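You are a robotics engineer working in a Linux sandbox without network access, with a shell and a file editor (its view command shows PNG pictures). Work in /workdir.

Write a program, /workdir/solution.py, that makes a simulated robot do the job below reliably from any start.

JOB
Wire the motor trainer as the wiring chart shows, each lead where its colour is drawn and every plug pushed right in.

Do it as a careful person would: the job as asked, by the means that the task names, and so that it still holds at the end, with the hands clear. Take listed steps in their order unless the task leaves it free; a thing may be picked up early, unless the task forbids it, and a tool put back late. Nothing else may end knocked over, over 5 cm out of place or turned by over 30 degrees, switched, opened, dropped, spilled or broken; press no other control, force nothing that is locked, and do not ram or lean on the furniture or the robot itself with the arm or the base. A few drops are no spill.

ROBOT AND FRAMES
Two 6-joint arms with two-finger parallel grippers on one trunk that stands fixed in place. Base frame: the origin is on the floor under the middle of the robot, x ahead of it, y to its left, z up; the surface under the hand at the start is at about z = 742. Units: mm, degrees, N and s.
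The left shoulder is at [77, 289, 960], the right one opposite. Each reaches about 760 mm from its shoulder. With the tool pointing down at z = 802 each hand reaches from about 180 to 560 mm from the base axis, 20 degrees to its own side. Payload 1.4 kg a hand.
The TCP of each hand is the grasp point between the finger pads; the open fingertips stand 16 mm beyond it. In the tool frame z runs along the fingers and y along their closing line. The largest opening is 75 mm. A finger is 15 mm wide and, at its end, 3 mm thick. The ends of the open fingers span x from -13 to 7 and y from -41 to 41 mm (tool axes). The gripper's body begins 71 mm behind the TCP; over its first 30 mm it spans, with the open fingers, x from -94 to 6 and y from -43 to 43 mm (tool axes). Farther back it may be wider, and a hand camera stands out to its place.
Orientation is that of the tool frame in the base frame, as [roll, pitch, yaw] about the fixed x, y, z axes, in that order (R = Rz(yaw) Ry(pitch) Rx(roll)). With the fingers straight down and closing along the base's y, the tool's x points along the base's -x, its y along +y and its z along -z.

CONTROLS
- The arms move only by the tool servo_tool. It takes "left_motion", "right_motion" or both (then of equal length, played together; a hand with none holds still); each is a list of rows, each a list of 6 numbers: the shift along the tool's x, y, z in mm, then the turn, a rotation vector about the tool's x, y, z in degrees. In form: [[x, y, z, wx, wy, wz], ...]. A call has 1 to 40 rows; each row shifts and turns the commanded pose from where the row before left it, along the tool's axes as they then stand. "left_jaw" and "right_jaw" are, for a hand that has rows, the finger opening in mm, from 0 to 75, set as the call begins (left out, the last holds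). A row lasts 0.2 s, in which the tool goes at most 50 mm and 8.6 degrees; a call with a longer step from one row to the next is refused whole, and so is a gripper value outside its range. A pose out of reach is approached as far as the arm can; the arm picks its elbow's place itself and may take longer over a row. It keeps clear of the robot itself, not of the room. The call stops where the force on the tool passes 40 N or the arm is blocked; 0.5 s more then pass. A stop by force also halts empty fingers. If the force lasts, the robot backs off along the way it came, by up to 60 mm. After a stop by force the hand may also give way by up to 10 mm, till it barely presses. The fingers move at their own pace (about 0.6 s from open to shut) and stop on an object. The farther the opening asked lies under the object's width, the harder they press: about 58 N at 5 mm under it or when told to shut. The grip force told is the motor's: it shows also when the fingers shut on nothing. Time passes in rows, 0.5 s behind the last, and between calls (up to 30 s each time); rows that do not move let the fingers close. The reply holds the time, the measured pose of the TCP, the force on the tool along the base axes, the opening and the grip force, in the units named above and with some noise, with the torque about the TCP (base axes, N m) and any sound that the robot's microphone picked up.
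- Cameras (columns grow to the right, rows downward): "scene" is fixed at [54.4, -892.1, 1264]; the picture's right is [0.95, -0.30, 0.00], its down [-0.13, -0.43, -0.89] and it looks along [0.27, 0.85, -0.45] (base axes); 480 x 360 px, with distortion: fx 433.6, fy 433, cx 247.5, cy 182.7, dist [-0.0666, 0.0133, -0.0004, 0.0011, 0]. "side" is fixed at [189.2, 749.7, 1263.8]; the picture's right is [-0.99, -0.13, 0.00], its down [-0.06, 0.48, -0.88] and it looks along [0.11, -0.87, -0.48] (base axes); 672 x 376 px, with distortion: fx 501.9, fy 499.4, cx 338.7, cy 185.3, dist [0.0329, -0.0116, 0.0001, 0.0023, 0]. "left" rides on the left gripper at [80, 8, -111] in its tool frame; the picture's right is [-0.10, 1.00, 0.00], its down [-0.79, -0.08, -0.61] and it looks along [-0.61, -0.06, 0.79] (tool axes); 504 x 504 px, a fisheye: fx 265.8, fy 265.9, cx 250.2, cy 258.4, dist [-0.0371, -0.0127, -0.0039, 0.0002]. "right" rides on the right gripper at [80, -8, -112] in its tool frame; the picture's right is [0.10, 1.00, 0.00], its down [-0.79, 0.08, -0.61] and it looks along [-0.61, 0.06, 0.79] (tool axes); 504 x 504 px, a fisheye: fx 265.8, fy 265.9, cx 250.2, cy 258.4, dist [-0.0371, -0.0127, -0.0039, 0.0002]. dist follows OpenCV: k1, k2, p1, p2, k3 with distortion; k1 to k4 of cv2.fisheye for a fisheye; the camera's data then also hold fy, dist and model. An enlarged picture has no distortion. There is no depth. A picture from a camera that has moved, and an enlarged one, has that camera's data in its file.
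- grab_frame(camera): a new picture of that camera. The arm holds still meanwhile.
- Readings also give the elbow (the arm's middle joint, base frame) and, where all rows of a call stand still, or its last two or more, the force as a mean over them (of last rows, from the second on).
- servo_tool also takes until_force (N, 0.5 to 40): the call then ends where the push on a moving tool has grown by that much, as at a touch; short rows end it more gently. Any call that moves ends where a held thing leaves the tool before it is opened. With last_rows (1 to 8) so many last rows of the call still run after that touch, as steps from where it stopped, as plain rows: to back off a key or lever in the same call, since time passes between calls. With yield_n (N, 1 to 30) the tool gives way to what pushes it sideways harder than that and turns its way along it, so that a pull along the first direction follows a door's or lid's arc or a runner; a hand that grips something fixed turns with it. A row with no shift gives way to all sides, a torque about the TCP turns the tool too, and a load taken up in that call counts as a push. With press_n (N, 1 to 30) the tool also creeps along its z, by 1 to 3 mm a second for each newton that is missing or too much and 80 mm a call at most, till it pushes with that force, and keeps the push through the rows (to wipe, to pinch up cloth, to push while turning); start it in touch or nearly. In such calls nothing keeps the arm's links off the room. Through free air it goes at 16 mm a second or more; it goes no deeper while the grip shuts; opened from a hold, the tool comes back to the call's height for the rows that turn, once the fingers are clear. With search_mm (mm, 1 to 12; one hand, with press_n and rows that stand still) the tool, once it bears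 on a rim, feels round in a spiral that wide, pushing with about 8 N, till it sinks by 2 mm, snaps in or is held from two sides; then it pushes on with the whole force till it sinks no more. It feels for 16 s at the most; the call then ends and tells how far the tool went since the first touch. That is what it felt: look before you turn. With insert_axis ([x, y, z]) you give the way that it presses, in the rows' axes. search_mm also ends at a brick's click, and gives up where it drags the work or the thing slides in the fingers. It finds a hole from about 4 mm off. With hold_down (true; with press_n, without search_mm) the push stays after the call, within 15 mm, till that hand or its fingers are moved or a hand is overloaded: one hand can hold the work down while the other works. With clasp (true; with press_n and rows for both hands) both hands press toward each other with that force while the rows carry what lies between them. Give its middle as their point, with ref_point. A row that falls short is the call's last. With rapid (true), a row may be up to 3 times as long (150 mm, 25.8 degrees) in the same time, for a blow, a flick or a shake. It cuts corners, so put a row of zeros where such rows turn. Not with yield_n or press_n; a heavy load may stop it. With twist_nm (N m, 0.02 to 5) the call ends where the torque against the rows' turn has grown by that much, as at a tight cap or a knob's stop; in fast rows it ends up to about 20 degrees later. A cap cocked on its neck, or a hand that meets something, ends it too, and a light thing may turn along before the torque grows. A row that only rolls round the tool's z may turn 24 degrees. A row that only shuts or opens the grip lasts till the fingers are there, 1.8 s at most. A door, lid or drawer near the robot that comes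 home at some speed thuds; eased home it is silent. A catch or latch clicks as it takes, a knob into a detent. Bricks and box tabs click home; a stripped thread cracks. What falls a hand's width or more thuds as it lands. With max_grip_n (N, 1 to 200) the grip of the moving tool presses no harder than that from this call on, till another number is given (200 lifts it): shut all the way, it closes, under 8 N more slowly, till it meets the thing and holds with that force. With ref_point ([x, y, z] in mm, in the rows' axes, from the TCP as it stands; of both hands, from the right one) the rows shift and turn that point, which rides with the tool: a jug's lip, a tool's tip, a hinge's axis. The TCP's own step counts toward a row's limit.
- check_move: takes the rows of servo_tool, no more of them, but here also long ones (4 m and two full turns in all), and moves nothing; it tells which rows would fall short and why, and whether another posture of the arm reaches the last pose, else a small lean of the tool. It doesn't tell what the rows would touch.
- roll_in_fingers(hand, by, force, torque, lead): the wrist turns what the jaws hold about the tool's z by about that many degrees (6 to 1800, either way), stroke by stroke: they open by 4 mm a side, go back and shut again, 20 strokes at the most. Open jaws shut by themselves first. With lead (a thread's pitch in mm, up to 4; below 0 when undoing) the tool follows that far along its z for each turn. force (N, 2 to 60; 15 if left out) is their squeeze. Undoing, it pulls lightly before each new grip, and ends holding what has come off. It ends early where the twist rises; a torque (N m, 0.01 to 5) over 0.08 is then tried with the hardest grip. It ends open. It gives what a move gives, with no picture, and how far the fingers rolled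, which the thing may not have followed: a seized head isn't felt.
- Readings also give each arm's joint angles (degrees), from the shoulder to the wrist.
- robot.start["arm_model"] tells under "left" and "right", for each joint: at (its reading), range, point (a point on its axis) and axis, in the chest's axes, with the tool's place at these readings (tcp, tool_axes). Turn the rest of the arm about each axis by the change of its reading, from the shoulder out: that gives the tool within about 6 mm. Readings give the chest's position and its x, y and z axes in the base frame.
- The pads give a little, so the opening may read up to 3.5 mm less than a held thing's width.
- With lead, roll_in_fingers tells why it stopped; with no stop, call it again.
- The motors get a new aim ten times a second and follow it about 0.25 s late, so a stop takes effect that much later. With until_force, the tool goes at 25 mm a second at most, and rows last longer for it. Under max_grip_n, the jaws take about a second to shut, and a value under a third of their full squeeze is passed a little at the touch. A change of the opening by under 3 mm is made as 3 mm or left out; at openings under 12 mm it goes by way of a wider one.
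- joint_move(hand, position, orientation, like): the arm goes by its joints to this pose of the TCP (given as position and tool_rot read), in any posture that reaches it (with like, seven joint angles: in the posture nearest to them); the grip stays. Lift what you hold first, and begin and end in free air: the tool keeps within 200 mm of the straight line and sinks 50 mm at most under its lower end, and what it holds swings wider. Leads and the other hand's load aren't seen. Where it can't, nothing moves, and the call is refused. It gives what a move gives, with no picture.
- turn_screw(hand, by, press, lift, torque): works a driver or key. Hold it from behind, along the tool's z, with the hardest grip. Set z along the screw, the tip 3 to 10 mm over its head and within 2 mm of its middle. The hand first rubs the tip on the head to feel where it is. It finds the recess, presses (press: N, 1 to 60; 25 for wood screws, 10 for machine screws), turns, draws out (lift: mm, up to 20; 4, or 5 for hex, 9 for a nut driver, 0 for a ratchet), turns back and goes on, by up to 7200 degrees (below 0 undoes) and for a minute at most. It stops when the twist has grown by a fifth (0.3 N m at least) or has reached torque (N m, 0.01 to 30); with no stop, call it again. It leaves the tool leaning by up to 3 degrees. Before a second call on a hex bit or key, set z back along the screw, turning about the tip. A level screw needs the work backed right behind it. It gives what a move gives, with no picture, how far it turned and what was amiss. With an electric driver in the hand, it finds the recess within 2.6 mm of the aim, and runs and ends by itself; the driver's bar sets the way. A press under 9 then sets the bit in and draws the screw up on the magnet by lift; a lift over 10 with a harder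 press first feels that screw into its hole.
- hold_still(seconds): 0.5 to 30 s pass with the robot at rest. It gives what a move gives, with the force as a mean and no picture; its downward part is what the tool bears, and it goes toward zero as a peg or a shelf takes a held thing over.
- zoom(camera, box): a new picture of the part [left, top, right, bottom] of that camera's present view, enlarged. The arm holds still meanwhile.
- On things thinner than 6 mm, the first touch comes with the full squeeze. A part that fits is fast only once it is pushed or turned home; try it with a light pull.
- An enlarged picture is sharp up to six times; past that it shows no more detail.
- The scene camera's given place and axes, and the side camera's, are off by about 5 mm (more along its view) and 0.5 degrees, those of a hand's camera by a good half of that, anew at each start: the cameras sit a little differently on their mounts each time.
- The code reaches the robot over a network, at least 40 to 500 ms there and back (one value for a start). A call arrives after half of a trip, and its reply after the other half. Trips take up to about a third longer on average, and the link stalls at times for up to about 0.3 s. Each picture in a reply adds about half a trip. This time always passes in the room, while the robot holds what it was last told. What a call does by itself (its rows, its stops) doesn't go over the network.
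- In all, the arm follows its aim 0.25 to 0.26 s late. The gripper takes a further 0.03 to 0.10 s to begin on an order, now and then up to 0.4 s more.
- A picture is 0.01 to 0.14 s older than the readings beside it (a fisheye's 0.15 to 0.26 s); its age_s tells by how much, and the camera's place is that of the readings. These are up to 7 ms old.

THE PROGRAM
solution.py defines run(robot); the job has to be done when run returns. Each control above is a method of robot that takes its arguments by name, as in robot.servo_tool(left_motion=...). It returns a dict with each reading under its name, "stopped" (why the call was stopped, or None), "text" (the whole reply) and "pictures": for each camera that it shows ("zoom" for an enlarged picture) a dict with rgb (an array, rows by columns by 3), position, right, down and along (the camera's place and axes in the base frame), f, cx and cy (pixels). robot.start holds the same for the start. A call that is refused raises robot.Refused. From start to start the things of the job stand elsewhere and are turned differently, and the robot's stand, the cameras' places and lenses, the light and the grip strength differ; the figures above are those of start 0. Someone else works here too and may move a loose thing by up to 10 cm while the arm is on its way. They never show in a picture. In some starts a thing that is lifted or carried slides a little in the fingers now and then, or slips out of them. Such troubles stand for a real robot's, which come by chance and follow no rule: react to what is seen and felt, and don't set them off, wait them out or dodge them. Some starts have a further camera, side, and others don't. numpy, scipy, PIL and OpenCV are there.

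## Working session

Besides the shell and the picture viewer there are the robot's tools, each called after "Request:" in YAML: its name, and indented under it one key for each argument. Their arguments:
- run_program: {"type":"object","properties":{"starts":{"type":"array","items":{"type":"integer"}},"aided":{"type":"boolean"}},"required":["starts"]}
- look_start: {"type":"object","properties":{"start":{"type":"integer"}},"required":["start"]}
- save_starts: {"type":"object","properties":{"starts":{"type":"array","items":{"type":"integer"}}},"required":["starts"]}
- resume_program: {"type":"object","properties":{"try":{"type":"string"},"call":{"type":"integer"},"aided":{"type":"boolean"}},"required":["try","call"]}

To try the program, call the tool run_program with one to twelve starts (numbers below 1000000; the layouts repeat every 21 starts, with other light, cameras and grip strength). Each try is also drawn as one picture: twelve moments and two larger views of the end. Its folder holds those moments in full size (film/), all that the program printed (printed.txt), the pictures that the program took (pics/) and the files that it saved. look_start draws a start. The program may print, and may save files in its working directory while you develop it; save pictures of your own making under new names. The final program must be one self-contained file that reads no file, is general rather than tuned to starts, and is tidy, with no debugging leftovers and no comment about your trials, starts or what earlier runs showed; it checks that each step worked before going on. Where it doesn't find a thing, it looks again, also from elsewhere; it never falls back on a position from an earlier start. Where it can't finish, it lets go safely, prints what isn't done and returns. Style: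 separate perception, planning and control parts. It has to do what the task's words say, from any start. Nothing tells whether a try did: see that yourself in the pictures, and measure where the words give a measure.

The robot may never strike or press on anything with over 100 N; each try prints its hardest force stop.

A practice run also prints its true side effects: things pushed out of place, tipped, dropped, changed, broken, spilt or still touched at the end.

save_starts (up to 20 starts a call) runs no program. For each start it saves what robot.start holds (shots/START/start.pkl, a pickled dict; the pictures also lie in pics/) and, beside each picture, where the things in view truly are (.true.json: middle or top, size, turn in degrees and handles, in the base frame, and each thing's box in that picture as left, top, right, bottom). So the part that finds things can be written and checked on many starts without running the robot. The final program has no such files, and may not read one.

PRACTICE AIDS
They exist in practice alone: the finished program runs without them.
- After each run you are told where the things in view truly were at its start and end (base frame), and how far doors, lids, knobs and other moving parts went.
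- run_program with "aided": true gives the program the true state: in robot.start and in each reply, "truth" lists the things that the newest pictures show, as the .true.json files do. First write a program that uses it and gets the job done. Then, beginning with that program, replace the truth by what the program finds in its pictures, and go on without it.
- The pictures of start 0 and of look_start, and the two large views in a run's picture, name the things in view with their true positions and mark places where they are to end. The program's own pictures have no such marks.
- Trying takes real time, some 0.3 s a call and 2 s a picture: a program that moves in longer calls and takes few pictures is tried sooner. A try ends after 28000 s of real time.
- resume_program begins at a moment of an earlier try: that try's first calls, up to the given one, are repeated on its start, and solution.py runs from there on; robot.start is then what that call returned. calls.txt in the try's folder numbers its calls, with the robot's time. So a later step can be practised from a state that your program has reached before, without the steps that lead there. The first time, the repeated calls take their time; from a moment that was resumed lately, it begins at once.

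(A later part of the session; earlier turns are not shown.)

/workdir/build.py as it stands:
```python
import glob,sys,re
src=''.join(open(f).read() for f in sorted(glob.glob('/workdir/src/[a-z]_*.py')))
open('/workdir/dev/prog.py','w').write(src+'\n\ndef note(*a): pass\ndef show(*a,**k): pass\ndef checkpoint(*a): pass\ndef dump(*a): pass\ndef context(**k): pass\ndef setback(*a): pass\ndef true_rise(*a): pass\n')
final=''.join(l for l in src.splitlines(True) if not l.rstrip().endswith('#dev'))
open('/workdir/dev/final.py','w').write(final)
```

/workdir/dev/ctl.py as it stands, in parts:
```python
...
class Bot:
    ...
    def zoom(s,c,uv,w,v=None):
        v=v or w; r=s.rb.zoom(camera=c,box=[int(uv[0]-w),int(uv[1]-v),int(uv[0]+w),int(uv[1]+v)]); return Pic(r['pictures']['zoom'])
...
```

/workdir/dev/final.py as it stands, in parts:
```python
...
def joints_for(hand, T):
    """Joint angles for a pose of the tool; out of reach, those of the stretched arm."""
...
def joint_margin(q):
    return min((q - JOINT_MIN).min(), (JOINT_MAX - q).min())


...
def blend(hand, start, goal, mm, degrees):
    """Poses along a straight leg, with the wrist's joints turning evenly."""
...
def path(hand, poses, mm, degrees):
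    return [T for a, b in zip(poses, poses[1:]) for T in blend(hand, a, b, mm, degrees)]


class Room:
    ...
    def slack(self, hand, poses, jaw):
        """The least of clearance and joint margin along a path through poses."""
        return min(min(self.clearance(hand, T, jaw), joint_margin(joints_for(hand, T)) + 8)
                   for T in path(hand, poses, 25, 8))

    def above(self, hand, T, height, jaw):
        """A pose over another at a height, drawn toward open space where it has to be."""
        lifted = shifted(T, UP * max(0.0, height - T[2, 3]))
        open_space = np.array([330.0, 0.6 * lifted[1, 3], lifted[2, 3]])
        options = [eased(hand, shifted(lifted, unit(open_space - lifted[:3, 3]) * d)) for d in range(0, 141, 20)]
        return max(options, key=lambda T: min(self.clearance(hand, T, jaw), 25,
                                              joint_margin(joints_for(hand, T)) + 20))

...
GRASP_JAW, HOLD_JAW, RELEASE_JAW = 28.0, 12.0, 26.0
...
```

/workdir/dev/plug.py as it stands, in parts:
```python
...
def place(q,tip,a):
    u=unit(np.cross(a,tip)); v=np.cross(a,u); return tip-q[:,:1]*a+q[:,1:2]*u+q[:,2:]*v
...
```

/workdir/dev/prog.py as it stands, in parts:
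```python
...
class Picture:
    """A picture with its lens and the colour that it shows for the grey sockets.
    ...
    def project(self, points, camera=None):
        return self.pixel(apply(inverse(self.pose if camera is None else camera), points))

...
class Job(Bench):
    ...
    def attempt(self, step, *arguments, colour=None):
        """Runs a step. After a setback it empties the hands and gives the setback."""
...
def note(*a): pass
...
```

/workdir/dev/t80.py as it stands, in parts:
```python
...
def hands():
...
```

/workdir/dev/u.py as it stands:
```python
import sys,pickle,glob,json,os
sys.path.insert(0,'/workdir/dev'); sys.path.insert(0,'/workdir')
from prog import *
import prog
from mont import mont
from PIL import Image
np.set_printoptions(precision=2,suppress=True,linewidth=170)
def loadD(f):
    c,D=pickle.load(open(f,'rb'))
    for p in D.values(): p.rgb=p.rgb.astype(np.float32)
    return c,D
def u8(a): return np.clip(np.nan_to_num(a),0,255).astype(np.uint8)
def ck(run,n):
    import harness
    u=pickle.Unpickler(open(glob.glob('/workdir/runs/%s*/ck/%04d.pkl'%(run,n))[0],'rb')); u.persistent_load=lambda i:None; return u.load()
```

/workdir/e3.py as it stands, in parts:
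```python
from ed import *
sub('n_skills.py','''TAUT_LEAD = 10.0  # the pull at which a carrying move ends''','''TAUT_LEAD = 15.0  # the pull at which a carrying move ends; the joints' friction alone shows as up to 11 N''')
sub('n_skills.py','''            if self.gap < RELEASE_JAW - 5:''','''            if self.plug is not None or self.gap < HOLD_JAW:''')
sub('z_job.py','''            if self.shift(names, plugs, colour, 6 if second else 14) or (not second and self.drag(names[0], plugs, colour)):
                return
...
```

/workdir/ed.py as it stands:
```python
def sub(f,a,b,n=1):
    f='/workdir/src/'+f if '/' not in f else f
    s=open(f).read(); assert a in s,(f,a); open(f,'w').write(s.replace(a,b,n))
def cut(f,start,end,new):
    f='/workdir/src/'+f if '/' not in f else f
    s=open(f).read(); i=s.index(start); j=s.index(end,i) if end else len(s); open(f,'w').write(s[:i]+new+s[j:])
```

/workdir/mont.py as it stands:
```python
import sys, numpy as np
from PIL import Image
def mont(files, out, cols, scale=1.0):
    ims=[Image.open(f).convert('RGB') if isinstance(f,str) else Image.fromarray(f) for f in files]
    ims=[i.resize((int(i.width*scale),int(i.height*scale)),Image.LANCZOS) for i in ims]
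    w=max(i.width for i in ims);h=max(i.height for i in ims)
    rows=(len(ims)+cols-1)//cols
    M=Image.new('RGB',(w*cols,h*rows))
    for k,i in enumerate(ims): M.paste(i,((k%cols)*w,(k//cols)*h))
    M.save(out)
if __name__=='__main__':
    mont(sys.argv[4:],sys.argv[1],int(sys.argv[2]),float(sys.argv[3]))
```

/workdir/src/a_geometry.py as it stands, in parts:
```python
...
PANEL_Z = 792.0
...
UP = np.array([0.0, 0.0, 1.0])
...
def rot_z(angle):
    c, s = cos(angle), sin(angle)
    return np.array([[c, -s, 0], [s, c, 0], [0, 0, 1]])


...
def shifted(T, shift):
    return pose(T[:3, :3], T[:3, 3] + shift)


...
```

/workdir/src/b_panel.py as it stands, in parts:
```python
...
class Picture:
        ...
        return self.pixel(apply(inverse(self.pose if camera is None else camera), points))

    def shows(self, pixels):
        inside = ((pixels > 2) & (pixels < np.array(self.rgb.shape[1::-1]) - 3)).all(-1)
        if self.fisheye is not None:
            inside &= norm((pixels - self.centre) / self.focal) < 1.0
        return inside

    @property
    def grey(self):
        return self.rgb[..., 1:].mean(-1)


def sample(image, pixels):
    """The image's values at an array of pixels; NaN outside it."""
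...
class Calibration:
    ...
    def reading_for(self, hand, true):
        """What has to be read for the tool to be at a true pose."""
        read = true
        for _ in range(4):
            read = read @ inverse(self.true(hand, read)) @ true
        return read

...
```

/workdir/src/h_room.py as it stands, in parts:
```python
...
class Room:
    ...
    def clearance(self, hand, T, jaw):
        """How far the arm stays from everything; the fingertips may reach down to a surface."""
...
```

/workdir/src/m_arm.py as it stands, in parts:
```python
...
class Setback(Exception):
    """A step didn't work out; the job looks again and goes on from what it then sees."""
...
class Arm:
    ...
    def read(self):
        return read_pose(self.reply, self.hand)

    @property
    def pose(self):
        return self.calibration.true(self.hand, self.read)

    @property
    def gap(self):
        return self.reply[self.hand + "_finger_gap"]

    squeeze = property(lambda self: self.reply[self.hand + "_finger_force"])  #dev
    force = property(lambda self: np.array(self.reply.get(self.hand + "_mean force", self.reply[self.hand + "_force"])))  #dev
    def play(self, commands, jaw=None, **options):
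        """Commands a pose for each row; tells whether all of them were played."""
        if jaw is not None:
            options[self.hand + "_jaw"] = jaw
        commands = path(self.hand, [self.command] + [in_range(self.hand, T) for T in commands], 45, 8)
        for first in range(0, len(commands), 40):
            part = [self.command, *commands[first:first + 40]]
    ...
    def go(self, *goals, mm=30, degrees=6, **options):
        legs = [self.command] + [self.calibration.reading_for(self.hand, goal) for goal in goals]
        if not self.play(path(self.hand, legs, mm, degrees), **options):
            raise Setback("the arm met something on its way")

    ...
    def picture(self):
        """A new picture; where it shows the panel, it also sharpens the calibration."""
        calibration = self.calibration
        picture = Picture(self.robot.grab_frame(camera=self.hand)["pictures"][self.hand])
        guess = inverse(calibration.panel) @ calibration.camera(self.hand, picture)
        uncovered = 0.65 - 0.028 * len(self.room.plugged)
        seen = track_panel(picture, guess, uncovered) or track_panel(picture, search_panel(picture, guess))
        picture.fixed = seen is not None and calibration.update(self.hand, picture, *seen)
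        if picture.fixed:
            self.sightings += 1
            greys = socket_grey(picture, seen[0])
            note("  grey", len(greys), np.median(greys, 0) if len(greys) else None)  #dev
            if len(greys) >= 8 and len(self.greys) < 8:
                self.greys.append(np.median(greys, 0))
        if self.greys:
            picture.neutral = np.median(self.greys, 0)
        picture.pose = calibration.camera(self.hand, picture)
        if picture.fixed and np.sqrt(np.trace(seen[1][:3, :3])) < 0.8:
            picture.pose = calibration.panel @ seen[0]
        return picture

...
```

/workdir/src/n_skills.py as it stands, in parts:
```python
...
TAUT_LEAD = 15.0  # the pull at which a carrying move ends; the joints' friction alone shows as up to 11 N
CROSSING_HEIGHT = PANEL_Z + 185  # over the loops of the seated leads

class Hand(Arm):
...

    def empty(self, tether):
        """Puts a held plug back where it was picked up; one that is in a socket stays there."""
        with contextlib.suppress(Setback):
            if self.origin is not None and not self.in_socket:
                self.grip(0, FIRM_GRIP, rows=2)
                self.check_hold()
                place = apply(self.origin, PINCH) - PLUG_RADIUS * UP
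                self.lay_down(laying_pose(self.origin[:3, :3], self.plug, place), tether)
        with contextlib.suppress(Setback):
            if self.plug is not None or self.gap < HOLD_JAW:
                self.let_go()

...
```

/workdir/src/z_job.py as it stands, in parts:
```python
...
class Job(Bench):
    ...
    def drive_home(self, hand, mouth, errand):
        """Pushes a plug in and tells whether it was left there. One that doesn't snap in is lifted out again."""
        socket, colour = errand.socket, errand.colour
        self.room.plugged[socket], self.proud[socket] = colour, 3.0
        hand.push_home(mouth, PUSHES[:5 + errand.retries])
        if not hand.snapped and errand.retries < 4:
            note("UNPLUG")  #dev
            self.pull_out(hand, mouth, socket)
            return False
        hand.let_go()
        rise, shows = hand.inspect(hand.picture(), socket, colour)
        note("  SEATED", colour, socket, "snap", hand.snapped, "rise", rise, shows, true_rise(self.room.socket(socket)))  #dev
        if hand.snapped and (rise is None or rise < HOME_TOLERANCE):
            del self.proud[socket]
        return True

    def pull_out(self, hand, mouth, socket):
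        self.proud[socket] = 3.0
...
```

```bash
cd /workdir && cat > /tmp/e2.py <<'E'
from ed import *
sub('n_skills.py','''    def empty(self, tether):''','''    def rises_freely(self, T):
        """Rises from a pose to the crossing height in steps; tells whether nothing held the hand back."""
        for step in path(self.hand, [T, self.room.above(self.hand, T, CROSSING_HEIGHT, RELEASE_JAW)], 25, 8):
            if self.lag > CAUGHT_LAG:
                break
            self.play(blend(self.hand, self.command, self.calibration.reading_for(self.hand, step), 13, 4))
        note("  lag", self.lag, self.pose[2, 3])  #dev
        return self.lag < CAUGHT_LAG

    def withdraw(self):
        """Leaves the seated leads. If one has caught on the hand, that comes back down and rolls to shed it."""
        start = shifted(self.pose, -3 * UP)
        if self.rises_freely(self.pose):
            return
        for roll in (90, -90, 140, -140, 45, -45):
            T = start @ pose(rot_z(roll), np.zeros(3))
            if self.room.slack(self.hand, [shifted(start, 40 * UP), shifted(T, 40 * UP)], HOLD_JAW) > 8:
                note("CAUGHT", roll)  #dev
                self.go(start, T, mm=10, degrees=5, jaw=HOLD_JAW + 4)
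                if self.rises_freely(T):
                    return
        raise Setback("a lead has caught on the hand")

    def empty(self, tether):''')
sub('n_skills.py','''CROSSING_HEIGHT = PANEL_Z''','''CAUGHT_LAG = 17.0  # a free hand trails its command by less
CROSSING_HEIGHT = PANEL_Z''')
sub('m_arm.py','''    squeeze = property''','''    @property
    def lag(self):
        """How far the tool is under its commanded place."""
        return self.command[2, 3] - self.read[2, 3]

    squeeze = property''')
sub('z_job.py','''            del self.proud[socket]
        return True
''','''            del self.proud[socket]
        hand.withdraw()
        return True
''')
E
PYTHONPATH=/workdir python3 /tmp/e2.py; grep -n "^def path" -A12 src/a_geometry.py;  grep -n "^def blend" -A14 src/a_geometry.py; grep -n "^def track_panel" -B2 -A60 src/b_panel.py; grep -A14 "== review" runs/041_start160/log.txt | cut -c1-120;  grep -A14 "== review" runs/041_start162/log.txt | cut -c1-120
```

```text
168-
169-
170:def track_panel(picture, camera, least_share=0.65):
171-    """Refines the camera's pose over the panel; None if too little of the print is found.
172-
173-    The printed lines alone also match when they are a whole field off, so either several sockets
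174-    or a large share of what is in view have to match.
175-    """
176-    for reach in (6, 4, 2.5, 1.5, 1.2):
177-        seen, rays = locate_marks(picture, camera, reach)
178-        if seen.sum() < 100:
179-            return None
180-        places, normals, rays = MARK_PLACES[seen], MARK_NORMALS[seen], rays[seen]
181-        weight = norm(picture.project(places + normals, camera) - picture.project(places, camera))
182-        weight = np.minimum(weight, 3.3)
183-
184-        def misses(x):
185-            moved = camera @ step_pose(x)
186-            d = rays @ moved[:3, :3].T
187-            hits = moved[:3, 3] - d * (moved[2, 3] / d[:, 2:])
188-            return np.r_[((hits - places) * normals).sum(1) * weight, x * 0.01]
189-
190-        fit = least_squares(misses, np.zeros(6), loss="cauchy", f_scale=0.25 * reach)
191-        camera = camera @ step_pose(fit.x)
192-    close = seen.copy()
193-    close[seen] = np.abs(fit.fun[:-6]) < 0.3 * np.maximum(weight, 1)
194-    in_view = picture.shows(picture.project(MARK_PLACES, camera))
195-    in_view &= clear_of_fingers(apply(inverse(camera), MARK_PLACES))
196-    sockets = (close[~MARK_IS_LINE].reshape(len(SOCKETS), -1).mean(1) >= 0.5).sum()
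197-    note("  track", seen.sum(), close.sum(), (close & in_view).sum(), in_view.sum(), sockets)  #dev
198-    if sockets < 5 and (close & in_view).sum() < max(110, least_share * in_view.sum()):
199-        return None
200-    return camera, np.linalg.inv(fit.jac.T @ fit.jac) * 0.5 ** 2
201-
202-
203-# ---------------------------------------------------------------------------------------------
204-# Perception: calibration of the arms against the panel
205-# ---------------------------------------------------------------------------------------------
206-
207-class Calibration:
208-    """Estimates where the panel lies and how the hands truly stand, from views of the panel.
209-
210-    Each arm has offsets of its joints, a sag of four joints under its weight, and offsets of
211-    its tool and its shoulder. A Kalman filter follows these and the panel's place and turn.
212-    """
213-
214-    ARM_MEAN = np.r_[np.zeros(6), 0.07, 0.02, 0.45, 0.8, np.zeros(12)]
215-    ARM_SPREAD = np.r_[[2] * 6, 0.04, 0.06, 0.2, 0.35, [4] * 3, [0.7] * 3, [4] * 3, [0.7] * 3]
216-    LINK_WEIGHTS = np.array([1.3, 1.0, 0.7, 0.9]) * 9.81e-3
217-    PANEL_SHIFT = np.array([60.0, 60.0, 15.0])  # how far the loose trainer may be moved
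218-    MODEL_NOISE = np.diag([0.7] * 3 + [0.15] * 3) ** 2
219-
220-    def __init__(self, start):
221-        self.read_mount = {hand: inverse(read_pose(start, hand)) @ Picture(start["pictures"][hand]).read
222-                           for hand in HANDS}
223-        self.mount = dict(self.read_mount)
224-        self.state = np.r_[self.ARM_MEAN, self.ARM_MEAN, 420.0, 0.0, 0.0]
225-        self.covariance = np.diag(np.r_[self.ARM_SPREAD, self.ARM_SPREAD, 200, 200, 20] ** 2)
226-        self.unmoved = np.eye(4)  # the panel's first place in its present frame
227-
228-    @staticmethod
229-    def _panel(state):
230-        return pose(rot_z(state[-1] - 90), [state[-3], state[-2], PANEL_Z])
 935 == review t=1710 {0: 'red', 4: 'red', 1: 'black', 6: 'black', 2: 'yellow', 8: 'yellow', 9: 'green', 3: 'green', 10:
 938   track 202 143 136 581 1
 938   track 211 142 135 582 1
 941   track 406 345 345 622 8
 941   fix left [-0.1 -1.2 -0.3  0.1  0.1  0.2] [0.8 0.8 0.7 0.2 0.2 0.2]
 941      chi 4.74 [435.1 -33.7  -3.1]
 941   grey 64 [90.7 99.2 74.3]
 942     rise 0 red -0.05 0.9 1.0
 943     rise 1 black 0.03 0.8 1.0
 944     rise 2 yellow 0.36 0.91 1.0
 945     rise 3 green 0.16 0.75 0.95
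 946     rise 4 red 0.0 0.78 0.75
 947     rise 6 black -0.03 0.63 0.71
 948     rise 8 yellow 0.16 0.91 0.99
 951   track 156 129 127 541 0
1112 == review t=1964 {0: 'red', 4: 'red', 1: 'black', 6: 'black', 2: 'yellow', 8: 'yellow', 9: 'green', 3: 'green', 10:
1115   track 302 231 226 587 4
1115   fix right [ 1.7 -0.3 -0.2  0.1 -0.1 -0.3] [0.8 0.8 0.8 0.2 0.2 0.2]
1115      chi 7.39 [393.  -29.7  -7.9]
1115   grey 64 [98.4 83.1 71. ]
1116     rise 5 blue -0.06 0.85 1.0
1117     rise 7 orange -0.38 0.77 0.87
1118     rise 9 green -0.19 0.77 0.96
1119     rise 10 blue 0.16 0.84 1.0
1120     rise 11 orange 0.4 0.87 0.95
1123   track 242 185 185 631 3
1123   track 247 186 186 631 4
1125   track 208 148 148 574 1
1125   track 214 145 144 574 1
1127   track 315 192 192 654 4
```

```bash
cd /workdir && grep -h "^def path" -A12 src/*.py;  grep -h "^def blend" -A14 src/*.py; ./lg 041_start160 949 1000 | cut -c1-120; ./lg 041_start162 1126 1200 | cut -c1-120; ./hp 4 470 041_start160:938 041_start160:951 041_start162:1123 041_start162:1127
```

```text
def path(hand, poses, mm, degrees):
    return [T for a, b in zip(poses, poses[1:]) for T in blend(hand, a, b, mm, degrees)]


class Room:
    """What the hands have to keep clear of."""

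    MOUNT = ([-300, -470, 825], [178, 470, 900])
    SHOULDER = ([0, 220, 825], [140, 380, 1030])
    MOTOR = ([78, -12, 0], [120, 72, 38])
    CHART = ([-216, -138, -100], [216, 165, 9])
    CHART_FEET = ([-150, -190, -100], [150, 0, 3])
    WALL_BEHIND_CHART = 37.0
def blend(hand, start, goal, mm, degrees):
    """Poses along a straight leg, with the wrist's joints turning evenly."""
    q0, q1 = joints_for(hand, start), joints_for(hand, goal)
    shift = goal[:3, 3] - start[:3, 3]
    turn = max(np.abs(q1 - q0)[3:].max(), norm(rot_vector(start[:3, :3].T @ goal[:3, :3])))
    count = int(max(1, np.ceil(norm(shift) / mm), np.ceil(turn / degrees)))
    while True:
        poses = [pose(forward(hand, q0 + share * (q1 - q0))[:3, :3], start[:3, 3] + share * shift)
                 for share in np.arange(1, count) / count] + [goal]
        if all(norm(rot_vector(a[:3, :3].T @ b[:3, :3])) < 8.4 for a, b in zip([start] + poses, poses)):
            return poses
        count += 1 + count // 4


def path(hand, poses, mm, degrees):
 953 REVIEW {9: [], 10: [], 5: [], 11: [], 7: []}
 954 DONE
 954 END real 3576 cpu 121
1127 REVIEW {0: [], 4: [], 1: [], 6: [], 2: [], 8: [], 3: []}
1128 DONE
1128 END real 3696 cpu 157
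```

View /workdir/v/a.png

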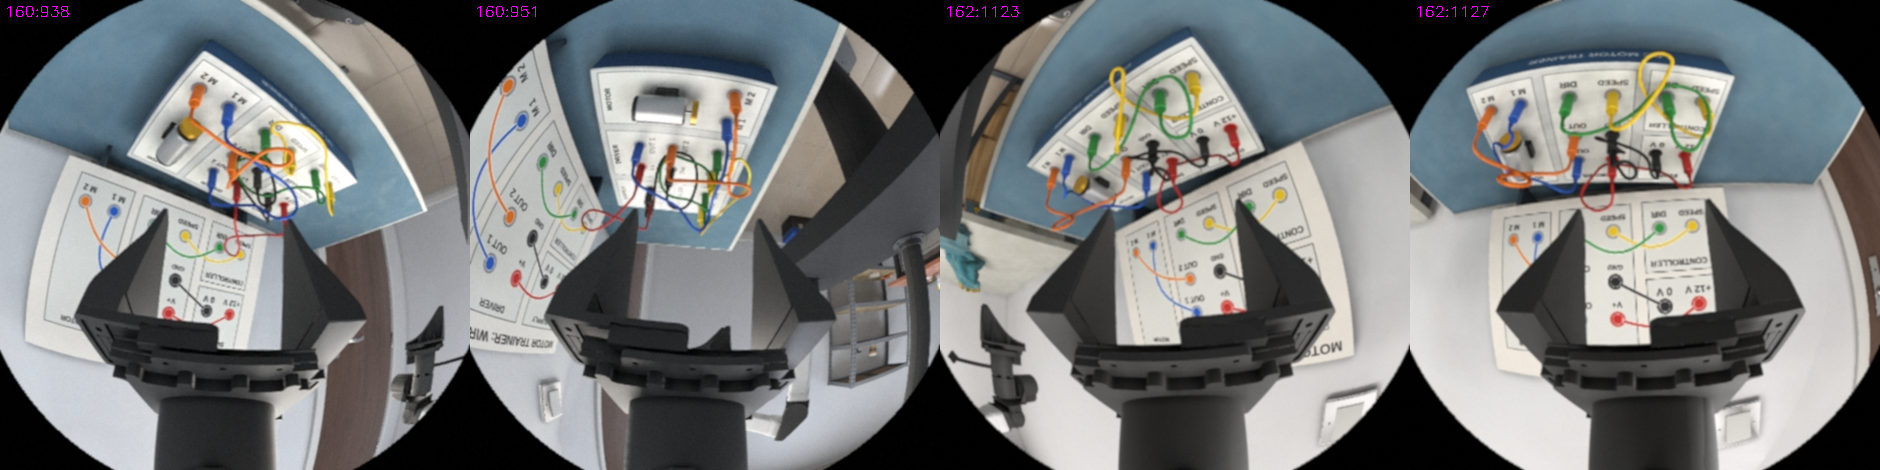

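```bash
cd /workdir && sed -i 's/uncovered = 0.65 - 0.028 \* len/uncovered = 0.65 - 0.037 * len/' src/m_arm.py && python3 build.py && for s in 161 162 163 167 174 177; do ./sm 041_start$s | sed -E 's/ h-?[0-9]+ S/ S/g; s/\|[a-z]{3}@[0-9]+ S/S/g; s/<[0-9]+ REVIEW \{\}>//g' | cut -c1-1000; done; python3 dev/t53.py 041 | tail -25
```

```text
## 041_start161 S0 S4 |bla@113 h16 UNPLUG S1 S6 S2 S8 |gre@315 h16? h14? h15? S9 |gre@371 h7? h8? h-9? h9? h9? h3? h10? h9? h-1? h10? h10? <455 !! pin doesn't find its socket> |gre@460 <464 !! green plug can't be reached> <476 HEARD pop> TOW S9 |gre@502 h-5? h26? h26? S3 S10 S5 |ora@641 TOW S11 |ora@688 h23? h12? S7  <753 END real 2822 cpu 98>
## 041_start162 |red@25 h18 M M M M M M S0 |red@144 <159 !! plug isn't between fingers> |red@161 h28 UNPLUG h28 M M UNPLUG S4 |bla@286 h35? h12 M S1 |bla@345 TURN <358 !! plug isn't where it was seen> |bla@358 h16? h11? h32? UNPLUG h29? h30? h30? UNPLUG h25? h22? h23? UNPLUG h33? h35? h34? UNPLUG h-16? h-4? <510 !! plug can't be made out in fing> <527 HEARD pop> TOW S1 |bla@551 h-33? h-12? <595 !! plug can't be made out in fing> |bla@600 <635 !! no loose black plug is in sigh> <645 REVIEW {6: [(None, False), (None, Fals> <657 HEARD pop> TOW S1 S6 S2 S8 S9 |gre@879 h43 h43 M S3 S10 S5 S11 |ora@1067 h32? S7 <1127 REVIEW {0: [], 4: [], 1: [], 6: [], 2> <1128 END real 3696 cpu 157>
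## 041_start163 |red@25 h23? h21? h20? S0 |red@79 h16 h18 h18 M M S4 S1 |bla@207 h11 h12 M M M M S6 |yel@299 <300 stop the arm was blocked (h> <300 !! arm met something on its way> |yel@300 <301 stop the arm was blocked (h> <301 !! arm met something on its way> |yel@301 <302 stop the arm was blocked; t> <302 !! arm met something on its way> |yel@302 <303 stop the arm was blocked; t> <303 !! arm met something on its way> |yel@303 <304 stop the arm was blocked; t> <304 !! arm met something on its way> |yel@304 <305 HEARD pop> MOVED[-11.5 21. 2.7] 1 h-14? h-15? <334 !! plug can't be made out in fing> S2 |gre@383 h27? h15? h14? S9 |gre@438 <453 !! plug isn't between fingers> |gre@455 <470 !! plug isn't between fingers> <485 HEARD pop> TOW S9 |gre@511 h12? S3 |blu@560 h11? S10 S5 S11 S7 <771 REVIEW {6: [(None, False), (None, Fals> S6 S8  <934 END real 3028 cpu 112>
## 041_start167 S0 |red@72 h31 M UNPLUG S4 S1 |bla@206 h2 h2 h4 h16 <275 !! pin doesn't find its socket> |bla@280 <316 !! plug isn't between fingers> <330 HEARD pop> TOW S1 |bla@356 <371 !! plug isn't between fingers> |bla@373 <422 !! no loose black plug is in sigh> <432 REVIEW {6: [(None, False), (None, Fals> <444 HEARD pop> TOW S1(None) |bla@470 h19? h18 h17? M S6 S2 |yel@578 h-13? h22? S8 |gre@624 h15? S9(None) |gre@672 <687 !! plug isn't between fingers> |gre@689 <710 !! plug isn't between fingers> <724 HEARD pop> TOW h21? S9 |gre@752 h3? h-31? <783 !! plug can't be made out in fing> |gre@788 TURN S3 S10 |blu@893 h5 S5 S11 |ora@984 <1008 !! plug isn't between fingers> |ora@1010 h12 M M M S7  <1110 END real 3673 cpu 148>
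## 041_start174 S0 |red@75 h22 M S4 |bla@130 h33? S1 |bla@176 h-14? h29? h47? <223 !! plug can't be made out in fing> |bla@229 <238 !! black plug can't be reached> <247 HEARD pop> TOW S1 S6 S2 S8 S9 S3 S10 |blu@529 h7 h7 M M M S5 |ora@608 h18? S11 |ora@657 h-12? S7  <721 END real 2390 cpu 89>
## 041_start177 S0 |red@69 h36 h38 M M M S4 |bla@149 h36 M S1 |bla@209 h24? h25? h24? S6 |yel@262 TOW S2 S8 S9 S3 S10 |blu@486 h18? h34? h19 h24? h19? h18? S5 S11 S7  <653 END real 1969 cpu 68>
041 173
 fwd p<12  n 86 lost 8 miss 7 gap [10.8 10.9] pinx [-5.2 -2.5  0. ] pinz [-11.8  -8.9  -5.3] hvx [-2.8 -0.2  2.2] z 750.0
 fwd 12-30 n 36 lost 6 miss 6 gap [10.8 11.2] pinx [-4.9 -3.3 -0. ] pinz [-13.   -8.7  -3.5] hvx [-0.2  2.5  3.9] z 756.5
 fwd>30    n 13 lost 2 miss 2 gap [11.2 11.3] pinx [-6.  -3.5 -1.4] pinz [-5.6 -3.  -0.7] hvx [-2.4 -0.4  3.4] z 767.0
 back<12   n 14 lost 2 miss 2 gap [10.8 10.9] pinx [-1.1  2.1  3.9] pinz [-10.6  -8.2  -6.3] hvx [-2.2 -0.8  0.7] z 749.0
 back>12   n 24 lost 3 miss 3 gap [10.8 11. ] pinx [-1.7  1.1  4.9] pinz [-10.4  -6.8  -2.7] hvx [-2.5 -1.1  1.6] z 753.0
```

```bash
cd /workdir && cat > solution.py <<'E'
import sys; sys.path.insert(0,'/workdir/dev')
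import harness, prog, numpy as np
from prog import *
def then(job,R):
    for h in job.hands.values(): h.views=[0]*9
    h=min(job.hands.values(),key=lambda h:h.pose[2,3])
    def shots():
        for cam in ('scene','side'):
            try:
                p=Picture(R.grab_frame(camera=cam)['pictures'][cam]); x,y=p.project(h.pose[:3,3]+[0,0,-20])
                R.zoom(camera=cam,box=[int(x-70),int(y-70),int(x+70),int(y+70)])
            except Exception as e: pass
    shots(); job.attempt(h.withdraw); shots(); job.attempt(job.check,dict(job.room.plugged)); prog.note(job.room.plugged,job.proud)
RUN='163/ck/0299'
def run(robot): harness.go(robot,resume='/workdir/runs/041_start'+RUN+'.pkl',then=then)
E
```

```text
(no output)
```

Request:
resume_program:
  try: "041_start163"
  call: 299

```text
start 163: the program ran to its end; ended at 518 s after 11 calls; force stops 0; side effects: mt black lead a is still touched; mt black lead is still touched; picture: runs/045_start163/film.png
truly, at the start (base frame, mm): red patch lead middle [311.0, 296.0, 745.0]; red plug middle [321.0, 199.0, 748.0], turned 19.0 degrees; red plug middle [361.0, 212.0, 748.0], turned 19.0 degrees; black patch lead middle [447.0, 301.0, 745.0]; black plug middle [407.0, 213.0, 748.0], turned -11.0 degrees; black plug middle [448.0, 204.0, 748.0], turned 164.0 degrees; yellow patch lead middle [539.0, 285.0, 745.0]; yellow plug middle [502.0, 196.0, 748.0], turned -9.0 degrees; yellow plug middle [543.0, 189.0, 748.0], turned -8.0 degrees; green patch lead middle [307.0, -348.0, 745.0]; green plug middle [290.0, -253.0, 748.0], turned 177.0 degrees; green plug middle [332.0, -254.0, 748.0], turned -1.0 degrees; blue patch lead middle [398.0, -366.0, 745.0]; blue plug middle [380.0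, -270.0, 748.0], turned -2.0 degrees; blue plug middle [422.0, -272.0, 748.0], turned 177.0 degrees; orange patch lead middle [519.0, -360.0, 745.0]
truly, at the end (base frame, mm): red patch lead middle [481.0, 31.0, 824.0]; red plug middle [481.0, 97.0, 803.0], turned 23.0 degrees; red plug middle [491.0, 1.0, 803.0], turned -16.0 degrees; black patch lead middle [443.0, 13.0, 848.0]; black plug middle [448.0, 3.0, 804.0], turned 122.0 degrees; black plug middle [480.0, 56.0, 803.0], turned 6.0 degrees; yellow patch lead middle [539.0, 285.0, 745.0]; yellow plug middle [502.0, 196.0, 748.0], turned -9.0 degrees; yellow plug middle [543.0, 189.0, 748.0], turned -8.0 degrees; green patch lead middle [307.0, -348.0, 745.0]; green plug middle [290.0, -253.0, 748.0], turned 177.0 degrees; green plug middle [332.0, -254.0, 748.0], turned -1.0 degrees; blue patch lead middle [398.0, -366.0, 745.0]; blue plug middle [380.0, -270.0, 748.0], turned -2.0 degrees; blue plug middle [422.0, -272.0, 748.0], turned 177.0 degrees; orange patch lead middle [519.0, -360.0, 745.0]
```

```bash
cd /workdir && ./lg 045_start163 | cut -c1-150; sed -i "s#163/ck/0299#166/ck/0651#" solution.py; ls runs/041_start166/ck/065*
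```

```text
 303 lag 30.9 832.21
 303 CAUGHT 45
 305 lag 30.0 823.92
 305 SETBACK a lead has caught on the hand
 310 STOP left stopped in row 5 (left hand): the arm was blocked (hand on something outside); the commanded pose is now the measured one [-5.6 4.5 -8.
 310 SETBACK the arm met something on its way
 310 {0: 'red', 4: 'red', 1: 'black', 6: 'black'} {}
 310 END real 29 cpu 1
runs/041_start166/ck/0651.pkl
```

Request:
resume_program:
  try: "041_start166"
  call: 651

```text
start 166: the program ran to its end; ended at 1308 s after 42 calls; force stops 0; side effects: none; picture: runs/046_start166/film.png
truly, at the start (base frame, mm): red patch lead middle [204.0, 250.0, 745.0]; red plug middle [187.0, 154.0, 748.0], turned 3.0 degrees; red plug middle [228.0, 156.0, 748.0], turned 3.0 degrees; black patch lead middle [348.0, 255.0, 745.0]; black plug middle [301.0, 171.0, 748.0], turned -15.0 degrees; black plug middle [341.0, 158.0, 748.0], turned 159.0 degrees; yellow patch lead middle [415.0, 251.0, 745.0]; yellow plug middle [399.0, 155.0, 748.0], turned 4.0 degrees; yellow plug middle [441.0, 157.0, 748.0], turned 5.0 degrees; green patch lead middle [247.0, -406.0, 745.0]; green plug middle [224.0, -312.0, 748.0], turned 180.0 degrees; green plug middle [266.0, -311.0, 748.0], turned 2.0 degrees; blue patch lead middle [322.0, -393.0, 745.0]; blue plug middle [312.0, -297.0, 748.0], turned -6.0 degrees; blue plug middle [353.0, -302.0, 748.0], turned 173.0 degrees; orange patch lead middle [427.0, -385.0, 745.0]
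truly, at the end (base frame, mm): red patch lead middle [438.0, -24.0, 866.0]; red plug middle [395.0, -67.0, 803.0], turned -178.0 degrees; red plug middle [398.0, 29.0, 803.0], turned -116.0 degrees; black patch lead middle [344.0, -49.0, 830.0]; black plug middle [392.0, -10.0, 803.0], turned -2.0 degrees; black plug middle [351.0, -60.0, 803.0], turned -160.0 degrees; yellow patch lead middle [339.0, -16.0, 855.0]; yellow plug middle [292.0, -51.0, 803.0], turned 144.0 degrees; yellow plug middle [307.0, 44.0, 803.0], turned -100.0 degrees; green patch lead middle [270.0, -28.0, 829.0]; green plug middle [301.0, 5.0, 803.0], turned 122.0 degrees; green plug middle [285.0, -96.0, 803.0], turned -47.0 degrees; blue patch lead middle [315.0, -95.0, 855.0]; blue plug middle [387.0, -113.0, 803.0], turned -73.0 degrees; blue plug middle [276.0, -151.0, 803.0], turned -116.0 degrees; orange patch lead middle [312.0, -139.0, 888.0]
```

```bash
cd /workdir && ./lg 046_start166 | cut -c1-150
```

```text
 658 lag 32.85 898.8
 658 CAUGHT 90
 664 lag 6.69 970.02
 671 rise 5 blue 0.06 0.91 0.99
 672 rise 7 orange 1.88 0.93 0.99
 673 rise 9 green 0.14 0.79 0.99
 674 rise 10 blue 0.76 0.93 0.99
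 675 rise 11 orange 1.16 0.81 0.86
 679 rise 0 red 0.02 0.81 1.0
 680 rise 1 black -0.19 0.83 1.0
 681 rise 2 yellow 0.13 0.91 0.99
 682 rise 3 green 0.04 0.71 1.0
 683 rise 4 red 0.11 0.65 0.74
 684 rise 6 black -0.12 0.75 1.0
 685 rise 8 yellow -0.1 0.65 0.86
 689 rise 7 orange 2.12 0.92 0.99
 690 rise 11 orange 0.36 0.95 1.0
 693 rise 7 orange 1.69 0.91 1.0
 693 REVIEW {7: [(1.8808040718992096, True), (2.123790353633243, True), (1.6909290873783505, True)]}
 693 {0: 'red', 4: 'red', 1: 'black', 6: 'black', 2: 'yellow', 8: 'yellow', 9: 'green', 3: 'green', 10: 'blue', 5: 'blue', 11: 'orange', 7: 'orange'} 
 693 END real 75 cpu 5
```

```bash
cd /workdir && grep -n "HOME_TOLERANCE\b.*=\|SURELY_HOME.*=" src/*.py; tail -2 runs/046_start166/log.txt | cut -c140-260; sed -n '/    def distance/,/    def clearance/p' src/h_room.py; cd dev && python3 - <<'E'
from u import *
j=ck('041_start163',299); h=j.hands['left']; start=shifted(h.pose,-3*UP)
for roll in (0,45,90,140,-45,-90,-140):
    T=start@pose(rot_z(roll),np.zeros(3))
    print(roll,[round(j.room.clearance('left',shifted(T,d*UP),12),1) for d in (0,20,40,80)],round(joint_margin(joints_for('left',T)),1), round(j.room.slack('left',[shifted(start,40*UP),shifted(T,40*UP)],12),1))
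E
```

```text
src/d_plugs.py:344:SURELY_HOME, HOME_TOLERANCE = 1.0, 1.5  # a plug's rise, as one picture and as several measure it
 'orange'} {7: 1.8808040718992096}

    def distance(self, points, may_touch=0.0):
        """From points to the nearest thing; may_touch is added for the table and the panel."""
        local = apply(inverse(self.calibration.panel), points)
        raised = local + np.multiply.outer(may_touch, UP)
        chart = self.chart_pose()
        on_chart = apply(inverse(chart), points)
        distances = [raised[:, 2] + PANEL_Z - TABLE_Z,
                     box_distance(raised, [*-PANEL_HALF, -100], [*PANEL_HALF, 0]),
                     box_distance(local, *self.MOTOR), box_distance(points, *self.MOUNT),
                     box_distance(on_chart, *self.CHART), box_distance(on_chart, *self.CHART_FEET),
                     chart[0, 3] + self.WALL_BEHIND_CHART - points[:, 0]]
        for socket in self.plugged:
            distances.append(box_distance(local - SOCKETS[socket], [0, 0, 0], [0, 0, 40]) - 6)
        return np.min(distances, 0)

    def over_panel(self, place):
        return (np.abs(apply(inverse(self.calibration.panel), place)[:2]) < PANEL_HALF + 10).all()

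    def on_table(self, place):
        """Whether a place lies over the part of the table where a lead can have got to."""
        ahead = place[0] - self.chart_pose()[0, 3]
        return -self.EDGE_BEFORE_CHART - 10 < ahead < 50 and abs(place[1] - self.calibration.panel[1, 3]) < 480

    def elbow_room(self, place):
        """How far a place on the table lies from its edge and from what stands round it."""
        local = apply(inverse(self.calibration.panel), place)
        chart = self.chart_pose()[:2, 3]
        return min(box_distance(local[:2], -PANEL_HALF, PANEL_HALF) + 30, place[0] - self.MOUNT[1][0],
                   box_distance(place[:2] - chart, [-35, self.CHART[0][0]], [99, self.CHART[1][0]]),
                   chart[0] + self.WALL_BEHIND_CHART - place[0], place[0] - chart[0] + self.EDGE_BEFORE_CHART + 30)

    def clearance(self, hand, T, jaw):
0 [-1.4, -0.6, 15.8, 55.1] 15.8 10.5
45 [-2.1, -1.3, 15.2, 54.4] 16.9 15.2
90 [-1.7, -1.3, 15.1, 40.1] -30.5 -22.5
140 [-2.2, 0.1, 15.5, 54.6] -38.8 -30.8
-45 [-2.4, 0.5, 15.4, 49.3] -11.2 -3.2
-90 [-1.3, -0.7, 14.5, 31.5] -11.2 -3.2
-140 [-1.9, -1.4, 15.2, 24.3] 21.0 -3.2
```

```bash
cd /workdir && cat > /tmp/e3.py <<'E'
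from ed import *
sub('n_skills.py','''RELEASE_JAW)], 25, 8):''','''RELEASE_JAW)], 15, 8):''')
sub('n_skills.py','''step), 13, 4))''','''step), 16, 4))''')
sub('n_skills.py','''        for roll in (90, -90, 140, -140, 45, -45):
            T = start @ pose(rot_z(roll), np.zeros(3))
            if self.room.slack(self.hand, [shifted(start, 40 * UP), shifted(T, 40 * UP)], HOLD_JAW) > 8:
''','''        for roll in (90, -90, 135, -135, 45, -45, 90):
            T = start @ pose(rot_z(roll), np.zeros(3))
            if all(self.room.clearance(self.hand, shifted(U, 40 * UP), HOLD_JAW) > 8
                   for U in blend(self.hand, start, T, 20, 8)):
''')
E
PYTHONPATH=/workdir python3 /tmp/e3.py && python3 build.py && sed -i "s#166/ck/0651#163/ck/0299#" solution.py; grep -h "^def in_range" -A10 src/*.py; grep -h "^def joints_for" -A28 src/*.py
```

```text
def in_range(hand, T, margin=0.0):
    """A pose as it is, or what becomes of it where the joints' ranges end."""
    q = joints_for(hand, T)
    if joint_margin(q) >= margin:
        return T
    q += max(0.0, JOINT_MIN[2] + margin - q[2]) * np.array([0, -0.5, 1, -0.5, 0, 0])
    return forward(hand, np.clip(q, JOINT_MIN + margin, JOINT_MAX - margin))


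def eased(hand, T):
    """A pose at the same place, turned as far as the joints' ranges demand."""
def joints_for(hand, T):
    """Joint angles for a pose of the tool; out of reach, those of the stretched arm."""
    s, R = HANDS[hand], T[:3, :3]
    wrist = T[:3, 3] - R @ WRIST_TO_TCP - shoulder(hand)
    swing = azimuth(wrist)
    M = rot_z(-swing) @ R
    pitch = atan2(M[0, 2], M[2, 2]) % 360
    lean = np.degrees(np.arcsin(np.clip(-M[1, 2], -1, 1)))
    roll = azimuth((rot_y(pitch) @ rot_x(lean)).T @ M[:, 0])
    r = norm(wrist[:2]) - 20 - WRIST_LINK * sin(pitch)
    z = wrist[2] - WRIST_LINK * cos(pitch)
    c = (r * r + z * z - UPPER_ARM ** 2 - FOREARM ** 2) / (2 * UPPER_ARM * FOREARM)
    elbow = np.degrees(np.arccos(np.clip(c, -1, 1)))
    lift = atan2(r, z) - atan2(FOREARM * sin(elbow), UPPER_ARM + FOREARM * cos(elbow))
    elbow += ELBOW_OFFSET
    return np.array([-s * swing, lift, elbow, pitch - lift - elbow, 90 - s * lean, -s * roll])


def joint_margin(q):
    return min((q - JOINT_MIN).min(), (JOINT_MAX - q).min())


def in_range(hand, T, margin=0.0):
    """A pose as it is, or what becomes of it where the joints' ranges end."""
    q = joints_for(hand, T)
    if joint_margin(q) >= margin:
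        return T
    q += max(0.0, JOINT_MIN[2] + margin - q[2]) * np.array([0, -0.5, 1, -0.5, 0, 0])
    return forward(hand, np.clip(q, JOINT_MIN + margin, JOINT_MAX - margin))
```

Request:
resume_program:
  try: "041_start163"
  call: 299

```text
start 163: the program ran to its end; ended at 539 s after 27 calls; force stops 0; side effects: none; picture: runs/047_start163/film.png
truly, at the start (base frame, mm): red patch lead middle [311.0, 296.0, 745.0]; red plug middle [321.0, 199.0, 748.0], turned 19.0 degrees; red plug middle [361.0, 212.0, 748.0], turned 19.0 degrees; black patch lead middle [447.0, 301.0, 745.0]; black plug middle [407.0, 213.0, 748.0], turned -11.0 degrees; black plug middle [448.0, 204.0, 748.0], turned 164.0 degrees; yellow patch lead middle [539.0, 285.0, 745.0]; yellow plug middle [502.0, 196.0, 748.0], turned -9.0 degrees; yellow plug middle [543.0, 189.0, 748.0], turned -8.0 degrees; green patch lead middle [307.0, -348.0, 745.0]; green plug middle [290.0, -253.0, 748.0], turned 177.0 degrees; green plug middle [332.0, -254.0, 748.0], turned -1.0 degrees; blue patch lead middle [398.0, -366.0, 745.0]; blue plug middle [380.0, -270.0, 748.0], turned -2.0 degrees; blue plug middle [422.0, -272.0, 748.0], turned 177.0 degrees; orange patch lead middle [519.0, -360.0, 745.0]
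truly, at the end (base frame, mm): red patch lead middle [495.0, 30.0, 826.0]; red plug middle [497.0, 88.0, 803.0], turned 20.0 degrees; red plug middle [501.0, -8.0, 803.0], turned -21.0 degrees; black patch lead middle [455.0, -1.0, 840.0]; black plug middle [457.0, -5.0, 803.0], turned 131.0 degrees; black plug middle [494.0, 49.0, 803.0], turned 6.0 degrees; yellow patch lead middle [539.0, 285.0, 745.0]; yellow plug middle [502.0, 196.0, 748.0], turned -9.0 degrees; yellow plug middle [543.0, 189.0, 748.0], turned -8.0 degrees; green patch lead middle [307.0, -348.0, 745.0]; green plug middle [290.0, -253.0, 748.0], turned 177.0 degrees; green plug middle [332.0, -254.0, 748.0], turned -1.0 degrees; blue patch lead middle [398.0, -366.0, 745.0]; blue plug middle [380.0, -270.0, 748.0], turned -2.0 degrees; blue plug middle [422.0, -272.0, 748.0], turned 177.0 degrees; orange patch lead middle [519.0, -360.0, 745.0]
```

```bash
cd /workdir && ./lg 047_start163 | cut -c1-150
```

```text
 303 lag 30.9 832.21
 303 CAUGHT 90
 305 lag 19.93 820.66
 305 CAUGHT -90
 316 lag 3.48 973.6
 323 rise 0 red 0.21 0.9 0.98
 324 rise 1 black 0.24 0.88 1.0
 325 rise 4 red -0.63 0.58 0.78
 326 rise 6 black 0.51 0.82 1.0
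 326 REVIEW {}
 326 {0: 'red', 4: 'red', 1: 'black', 6: 'black'} {}
 326 END real 72 cpu 1
```

```bash
cd /workdir && for a in "163 438 470" "167 280 316" "167 356 371" "167 672 710" "167 984 1008" "162 144 159"; do set -- $a; echo "# $1"; ./lg 041_start$1 $2 $3 | grep -E "fits|grasp|hover|down|shut|REGRIP|SETB" | cut -c1-130; done
```

```text
# 163
 442 fits green [(([338., -178., 752.]), -74, 14, 0.9)]
 442 grasp right [337.6 -178.4 751.8] jaw 28.0 swing -45.88 cost 1.0 facing -73.83
 445 hover [1.4 2.4 -3.2 -1.4 1.2 0. ] 0.9 0.98
 449 down [1.2 -2.1 8.1] [-2. -1. 14.2]
 451 shut [9.5 -0.4 8.6] 0.0 1.4
 453 SETBACK the plug isn't between the fingers
 459 fits green [(([346., -176., 751.]), -72, 10, 0.88)]
 459 grasp right [345.5 -176.2 751.2] jaw 30.83 swing -49.82 cost 3.51 facing -64.2
 462 hover [2.8 -0.7 -3. -0.1 1. 0. ] 0.77 1.0
 466 down [2.8 -7.3 11.7] [-5.8 -6.6 23.2]
 468 shut [10.8 -8.2 4.4] 0.0 36.3
 470 SETBACK the plug isn't between the fingers
# 167
 284 fits black [(([371., 60., 761.]), -26, 40, 0.73)]
 287 fits black [(([365., 63., 770.]), -34, 59, 0.47)]
 290 fits black [(([372., 60., 761.]), -27, 39, 0.41)]
 292 fits black []
 294 fits black []
 296 fits black []
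 299 fits black [(([371., 62., 761.]), -21, 40, 0.43)]
 301 fits black []
 305 fits black [(([441., -181., 797.]), -2, 2, 0.59), (([418., -67., 818.]), -7, 56, 0.8)]
 305 grasp left [418.3 -67.2 817.9] jaw 30.52 swing -31.78 cost 3.63 facing 15.64
 308 hover [-2.1 -4.4 -0.4 4. 3.3 -0. ] 0.77 0.87
 312 down [-0.7 0.3 -2.9] [2.5 -2.3 0.3]
 314 shut [-0.6 -0.6 -0.8] 0.7 0.0
 316 SETBACK the plug isn't between the fingers
# 167
 360 fits black [(([404., 86., 745.]), 6, 2, 0.95)]
 360 grasp left [403.8 86. 744.5] jaw 28.11 swing -45.72 cost 1.73 facing 5.7
 363 hover [-3. -2. -0.4 13.6 -2.6 -0. ] 0.71 0.85
 367 down [2.7 -1.2 4.6] [-4.7 2. 10.9]
 369 shut [10.4 -5.7 5.9] 0.0 36.4
 371 SETBACK the plug isn't between the fingers
# 167
 676 fits green [(([338., -269., 751.]), -66, 11, 0.95)]
 676 grasp right [337.9 -269.2 751. ] jaw 30.82 swing -48.59 cost 1.41 facing -73.24
 679 hover [0.7 0.7 -1. 0.4 -1. -0. ] 0.83 0.97
 683 down [4.9 -7.6 7.8] [-5.6 -6. 21.5]
 685 shut [9.8 -6.4 7.6] 0.3 1.3
 687 SETBACK the plug isn't between the fingers
 693 fits green [(([338., -272., 750.]), -72, 4, 0.88)]
 693 grasp right [337.8 -271.8 749.7] jaw 30.65 swing -42.91 cost 3.04 facing -79.37
 696 hover [1.6 -0.5 -0.3 0.8 -3.3 -0. ] 0.49 0.94
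 699 hover [0.9 -0.5 -0.1 1.4 -0.9 -0. ] 0.38 0.48
 702 hover [1. -0. -1.1 0.3 -2.5 -0. ] 0.79 0.98
 706 down [7. -12. 10.6] [-4. -6.5 21.5]
 708 shut [11.3 -13.1 11.8] 0.0 35.9
 710 SETBACK the plug isn't between the fingers
# 167
 988 fits orange [(([456., -275., 756.]), -39, 22, 0.79)]
 991 fits orange [(([455., -273., 757.]), -41, 18, 0.9)]
 991 grasp right [454.9 -272.6 757.3] jaw 29.64 swing -42.6 cost 3.56 facing -41.04
 994 hover [2. 0.7 -0.3 -3.2 0.6 -0. ] 0.25 0.69
 997 hover [2.7 0.2 -0.5 1.2 1.1 -0. ] 0.13 0.73
1000 hover [2.1 1. -0.6 1.6 -1.1 -0. ] 0.23 0.56
1004 down [2.2 0.7 -0. ] [-1.4 -0.7 3.6]
1006 shut [2.1 0.4 -1.9] 0.0 0.6
1008 SETBACK the plug isn't between the fingers
# 162
 148 fits red [(([341., 156., 752.]), 152, 11, 0.89)]
 148 grasp left [340.8 155.9 752.4] jaw 29.04 swing 85.1 cost 5.22 facing -28.14
 151 hover [0.7 1. -0.9 1. -0.2 -0. ] 0.91 0.97
 155 down [1.5 -3.3 7.5] [-1.9 2.8 12.9]
 157 shut [-2.7 -13.3 9.1] 0.4 2.1
 159 SETBACK the plug isn't between the fingers
```

```bash
cd /workdir && ./hp 4 440 041_start163:444 041_start163:461 041_start167:362 041_start167:678 041_start167:701 041_start162:150 041_start162:158 041_start167:686; for a in "163 445 451" "167 679 685" "162 151 157"; do set -- $a; ./lg 041_start$1 $2 $3 | grep desc | tr '\n' ' '; echo; done; grep -n "FINGER_BALLS\|BODY_BALLS" -A4 src/h_room.py | head -24
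```

```text
 446 desc 8 [0.4 -1.9 6.8]  447 desc 3 [0.4 -1.5 7.9]  448 desc -2 [0.8 -1.8 10.1] 
 680 desc 8 [0.9 -0.1 11.7]  681 desc 3 [4. -5.8 8.8]  682 desc -2 [4.5 -7.1 10.4] 
 152 desc 8 [2.7 -1.2 7.8]  153 desc 3 [2. -1.1 7.8]  154 desc -2 [2. -2.1 11.9] 
8:FINGER_BALLS = np.array([[5, 1.5, 14, 2], [-3, 1.5, 14, 2], [-11, 3, 4, 3], [2, 5, -5, 5],
9-                         [-27, 5, -12, 5], [-42, 7, -27, 7], [-2, 10, -40, 10], [-57, 9, -42, 9]])
10:BODY_BALLS = np.array([[x, y, z, r] for x, z, r in ((-85, -62, 10), (-84, -84, 10), (-4, -84, 10))
11-                       for y in (-33, 0, 33)]
12-                      + [[-44, -20, -92, 24], [-44, 20, -92, 24], [-44, 0, -130, 36],
13-                         [85, 0, -118, 22], [40, 0, -128, 15]], float)
14-
--
98:        finger = FINGER_BALLS + [0, jaw / 2, 0, 0]
99:        balls = np.vstack([finger, finger * [1, -1, 1, 1], BODY_BALLS])
100-        points = np.vstack([apply(T, balls[:, :3]), joints[3], joints[4], joints[2:4].mean(0),
101-                            joints[4] + 65 * HANDS[hand] * axes[4]])
102-        radii = np.r_[balls[:, 3], 45, 42, 40, 42]
103-        may_touch = np.where(np.arange(len(points)) < 2 * len(finger), 12.0, 0.0)
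```

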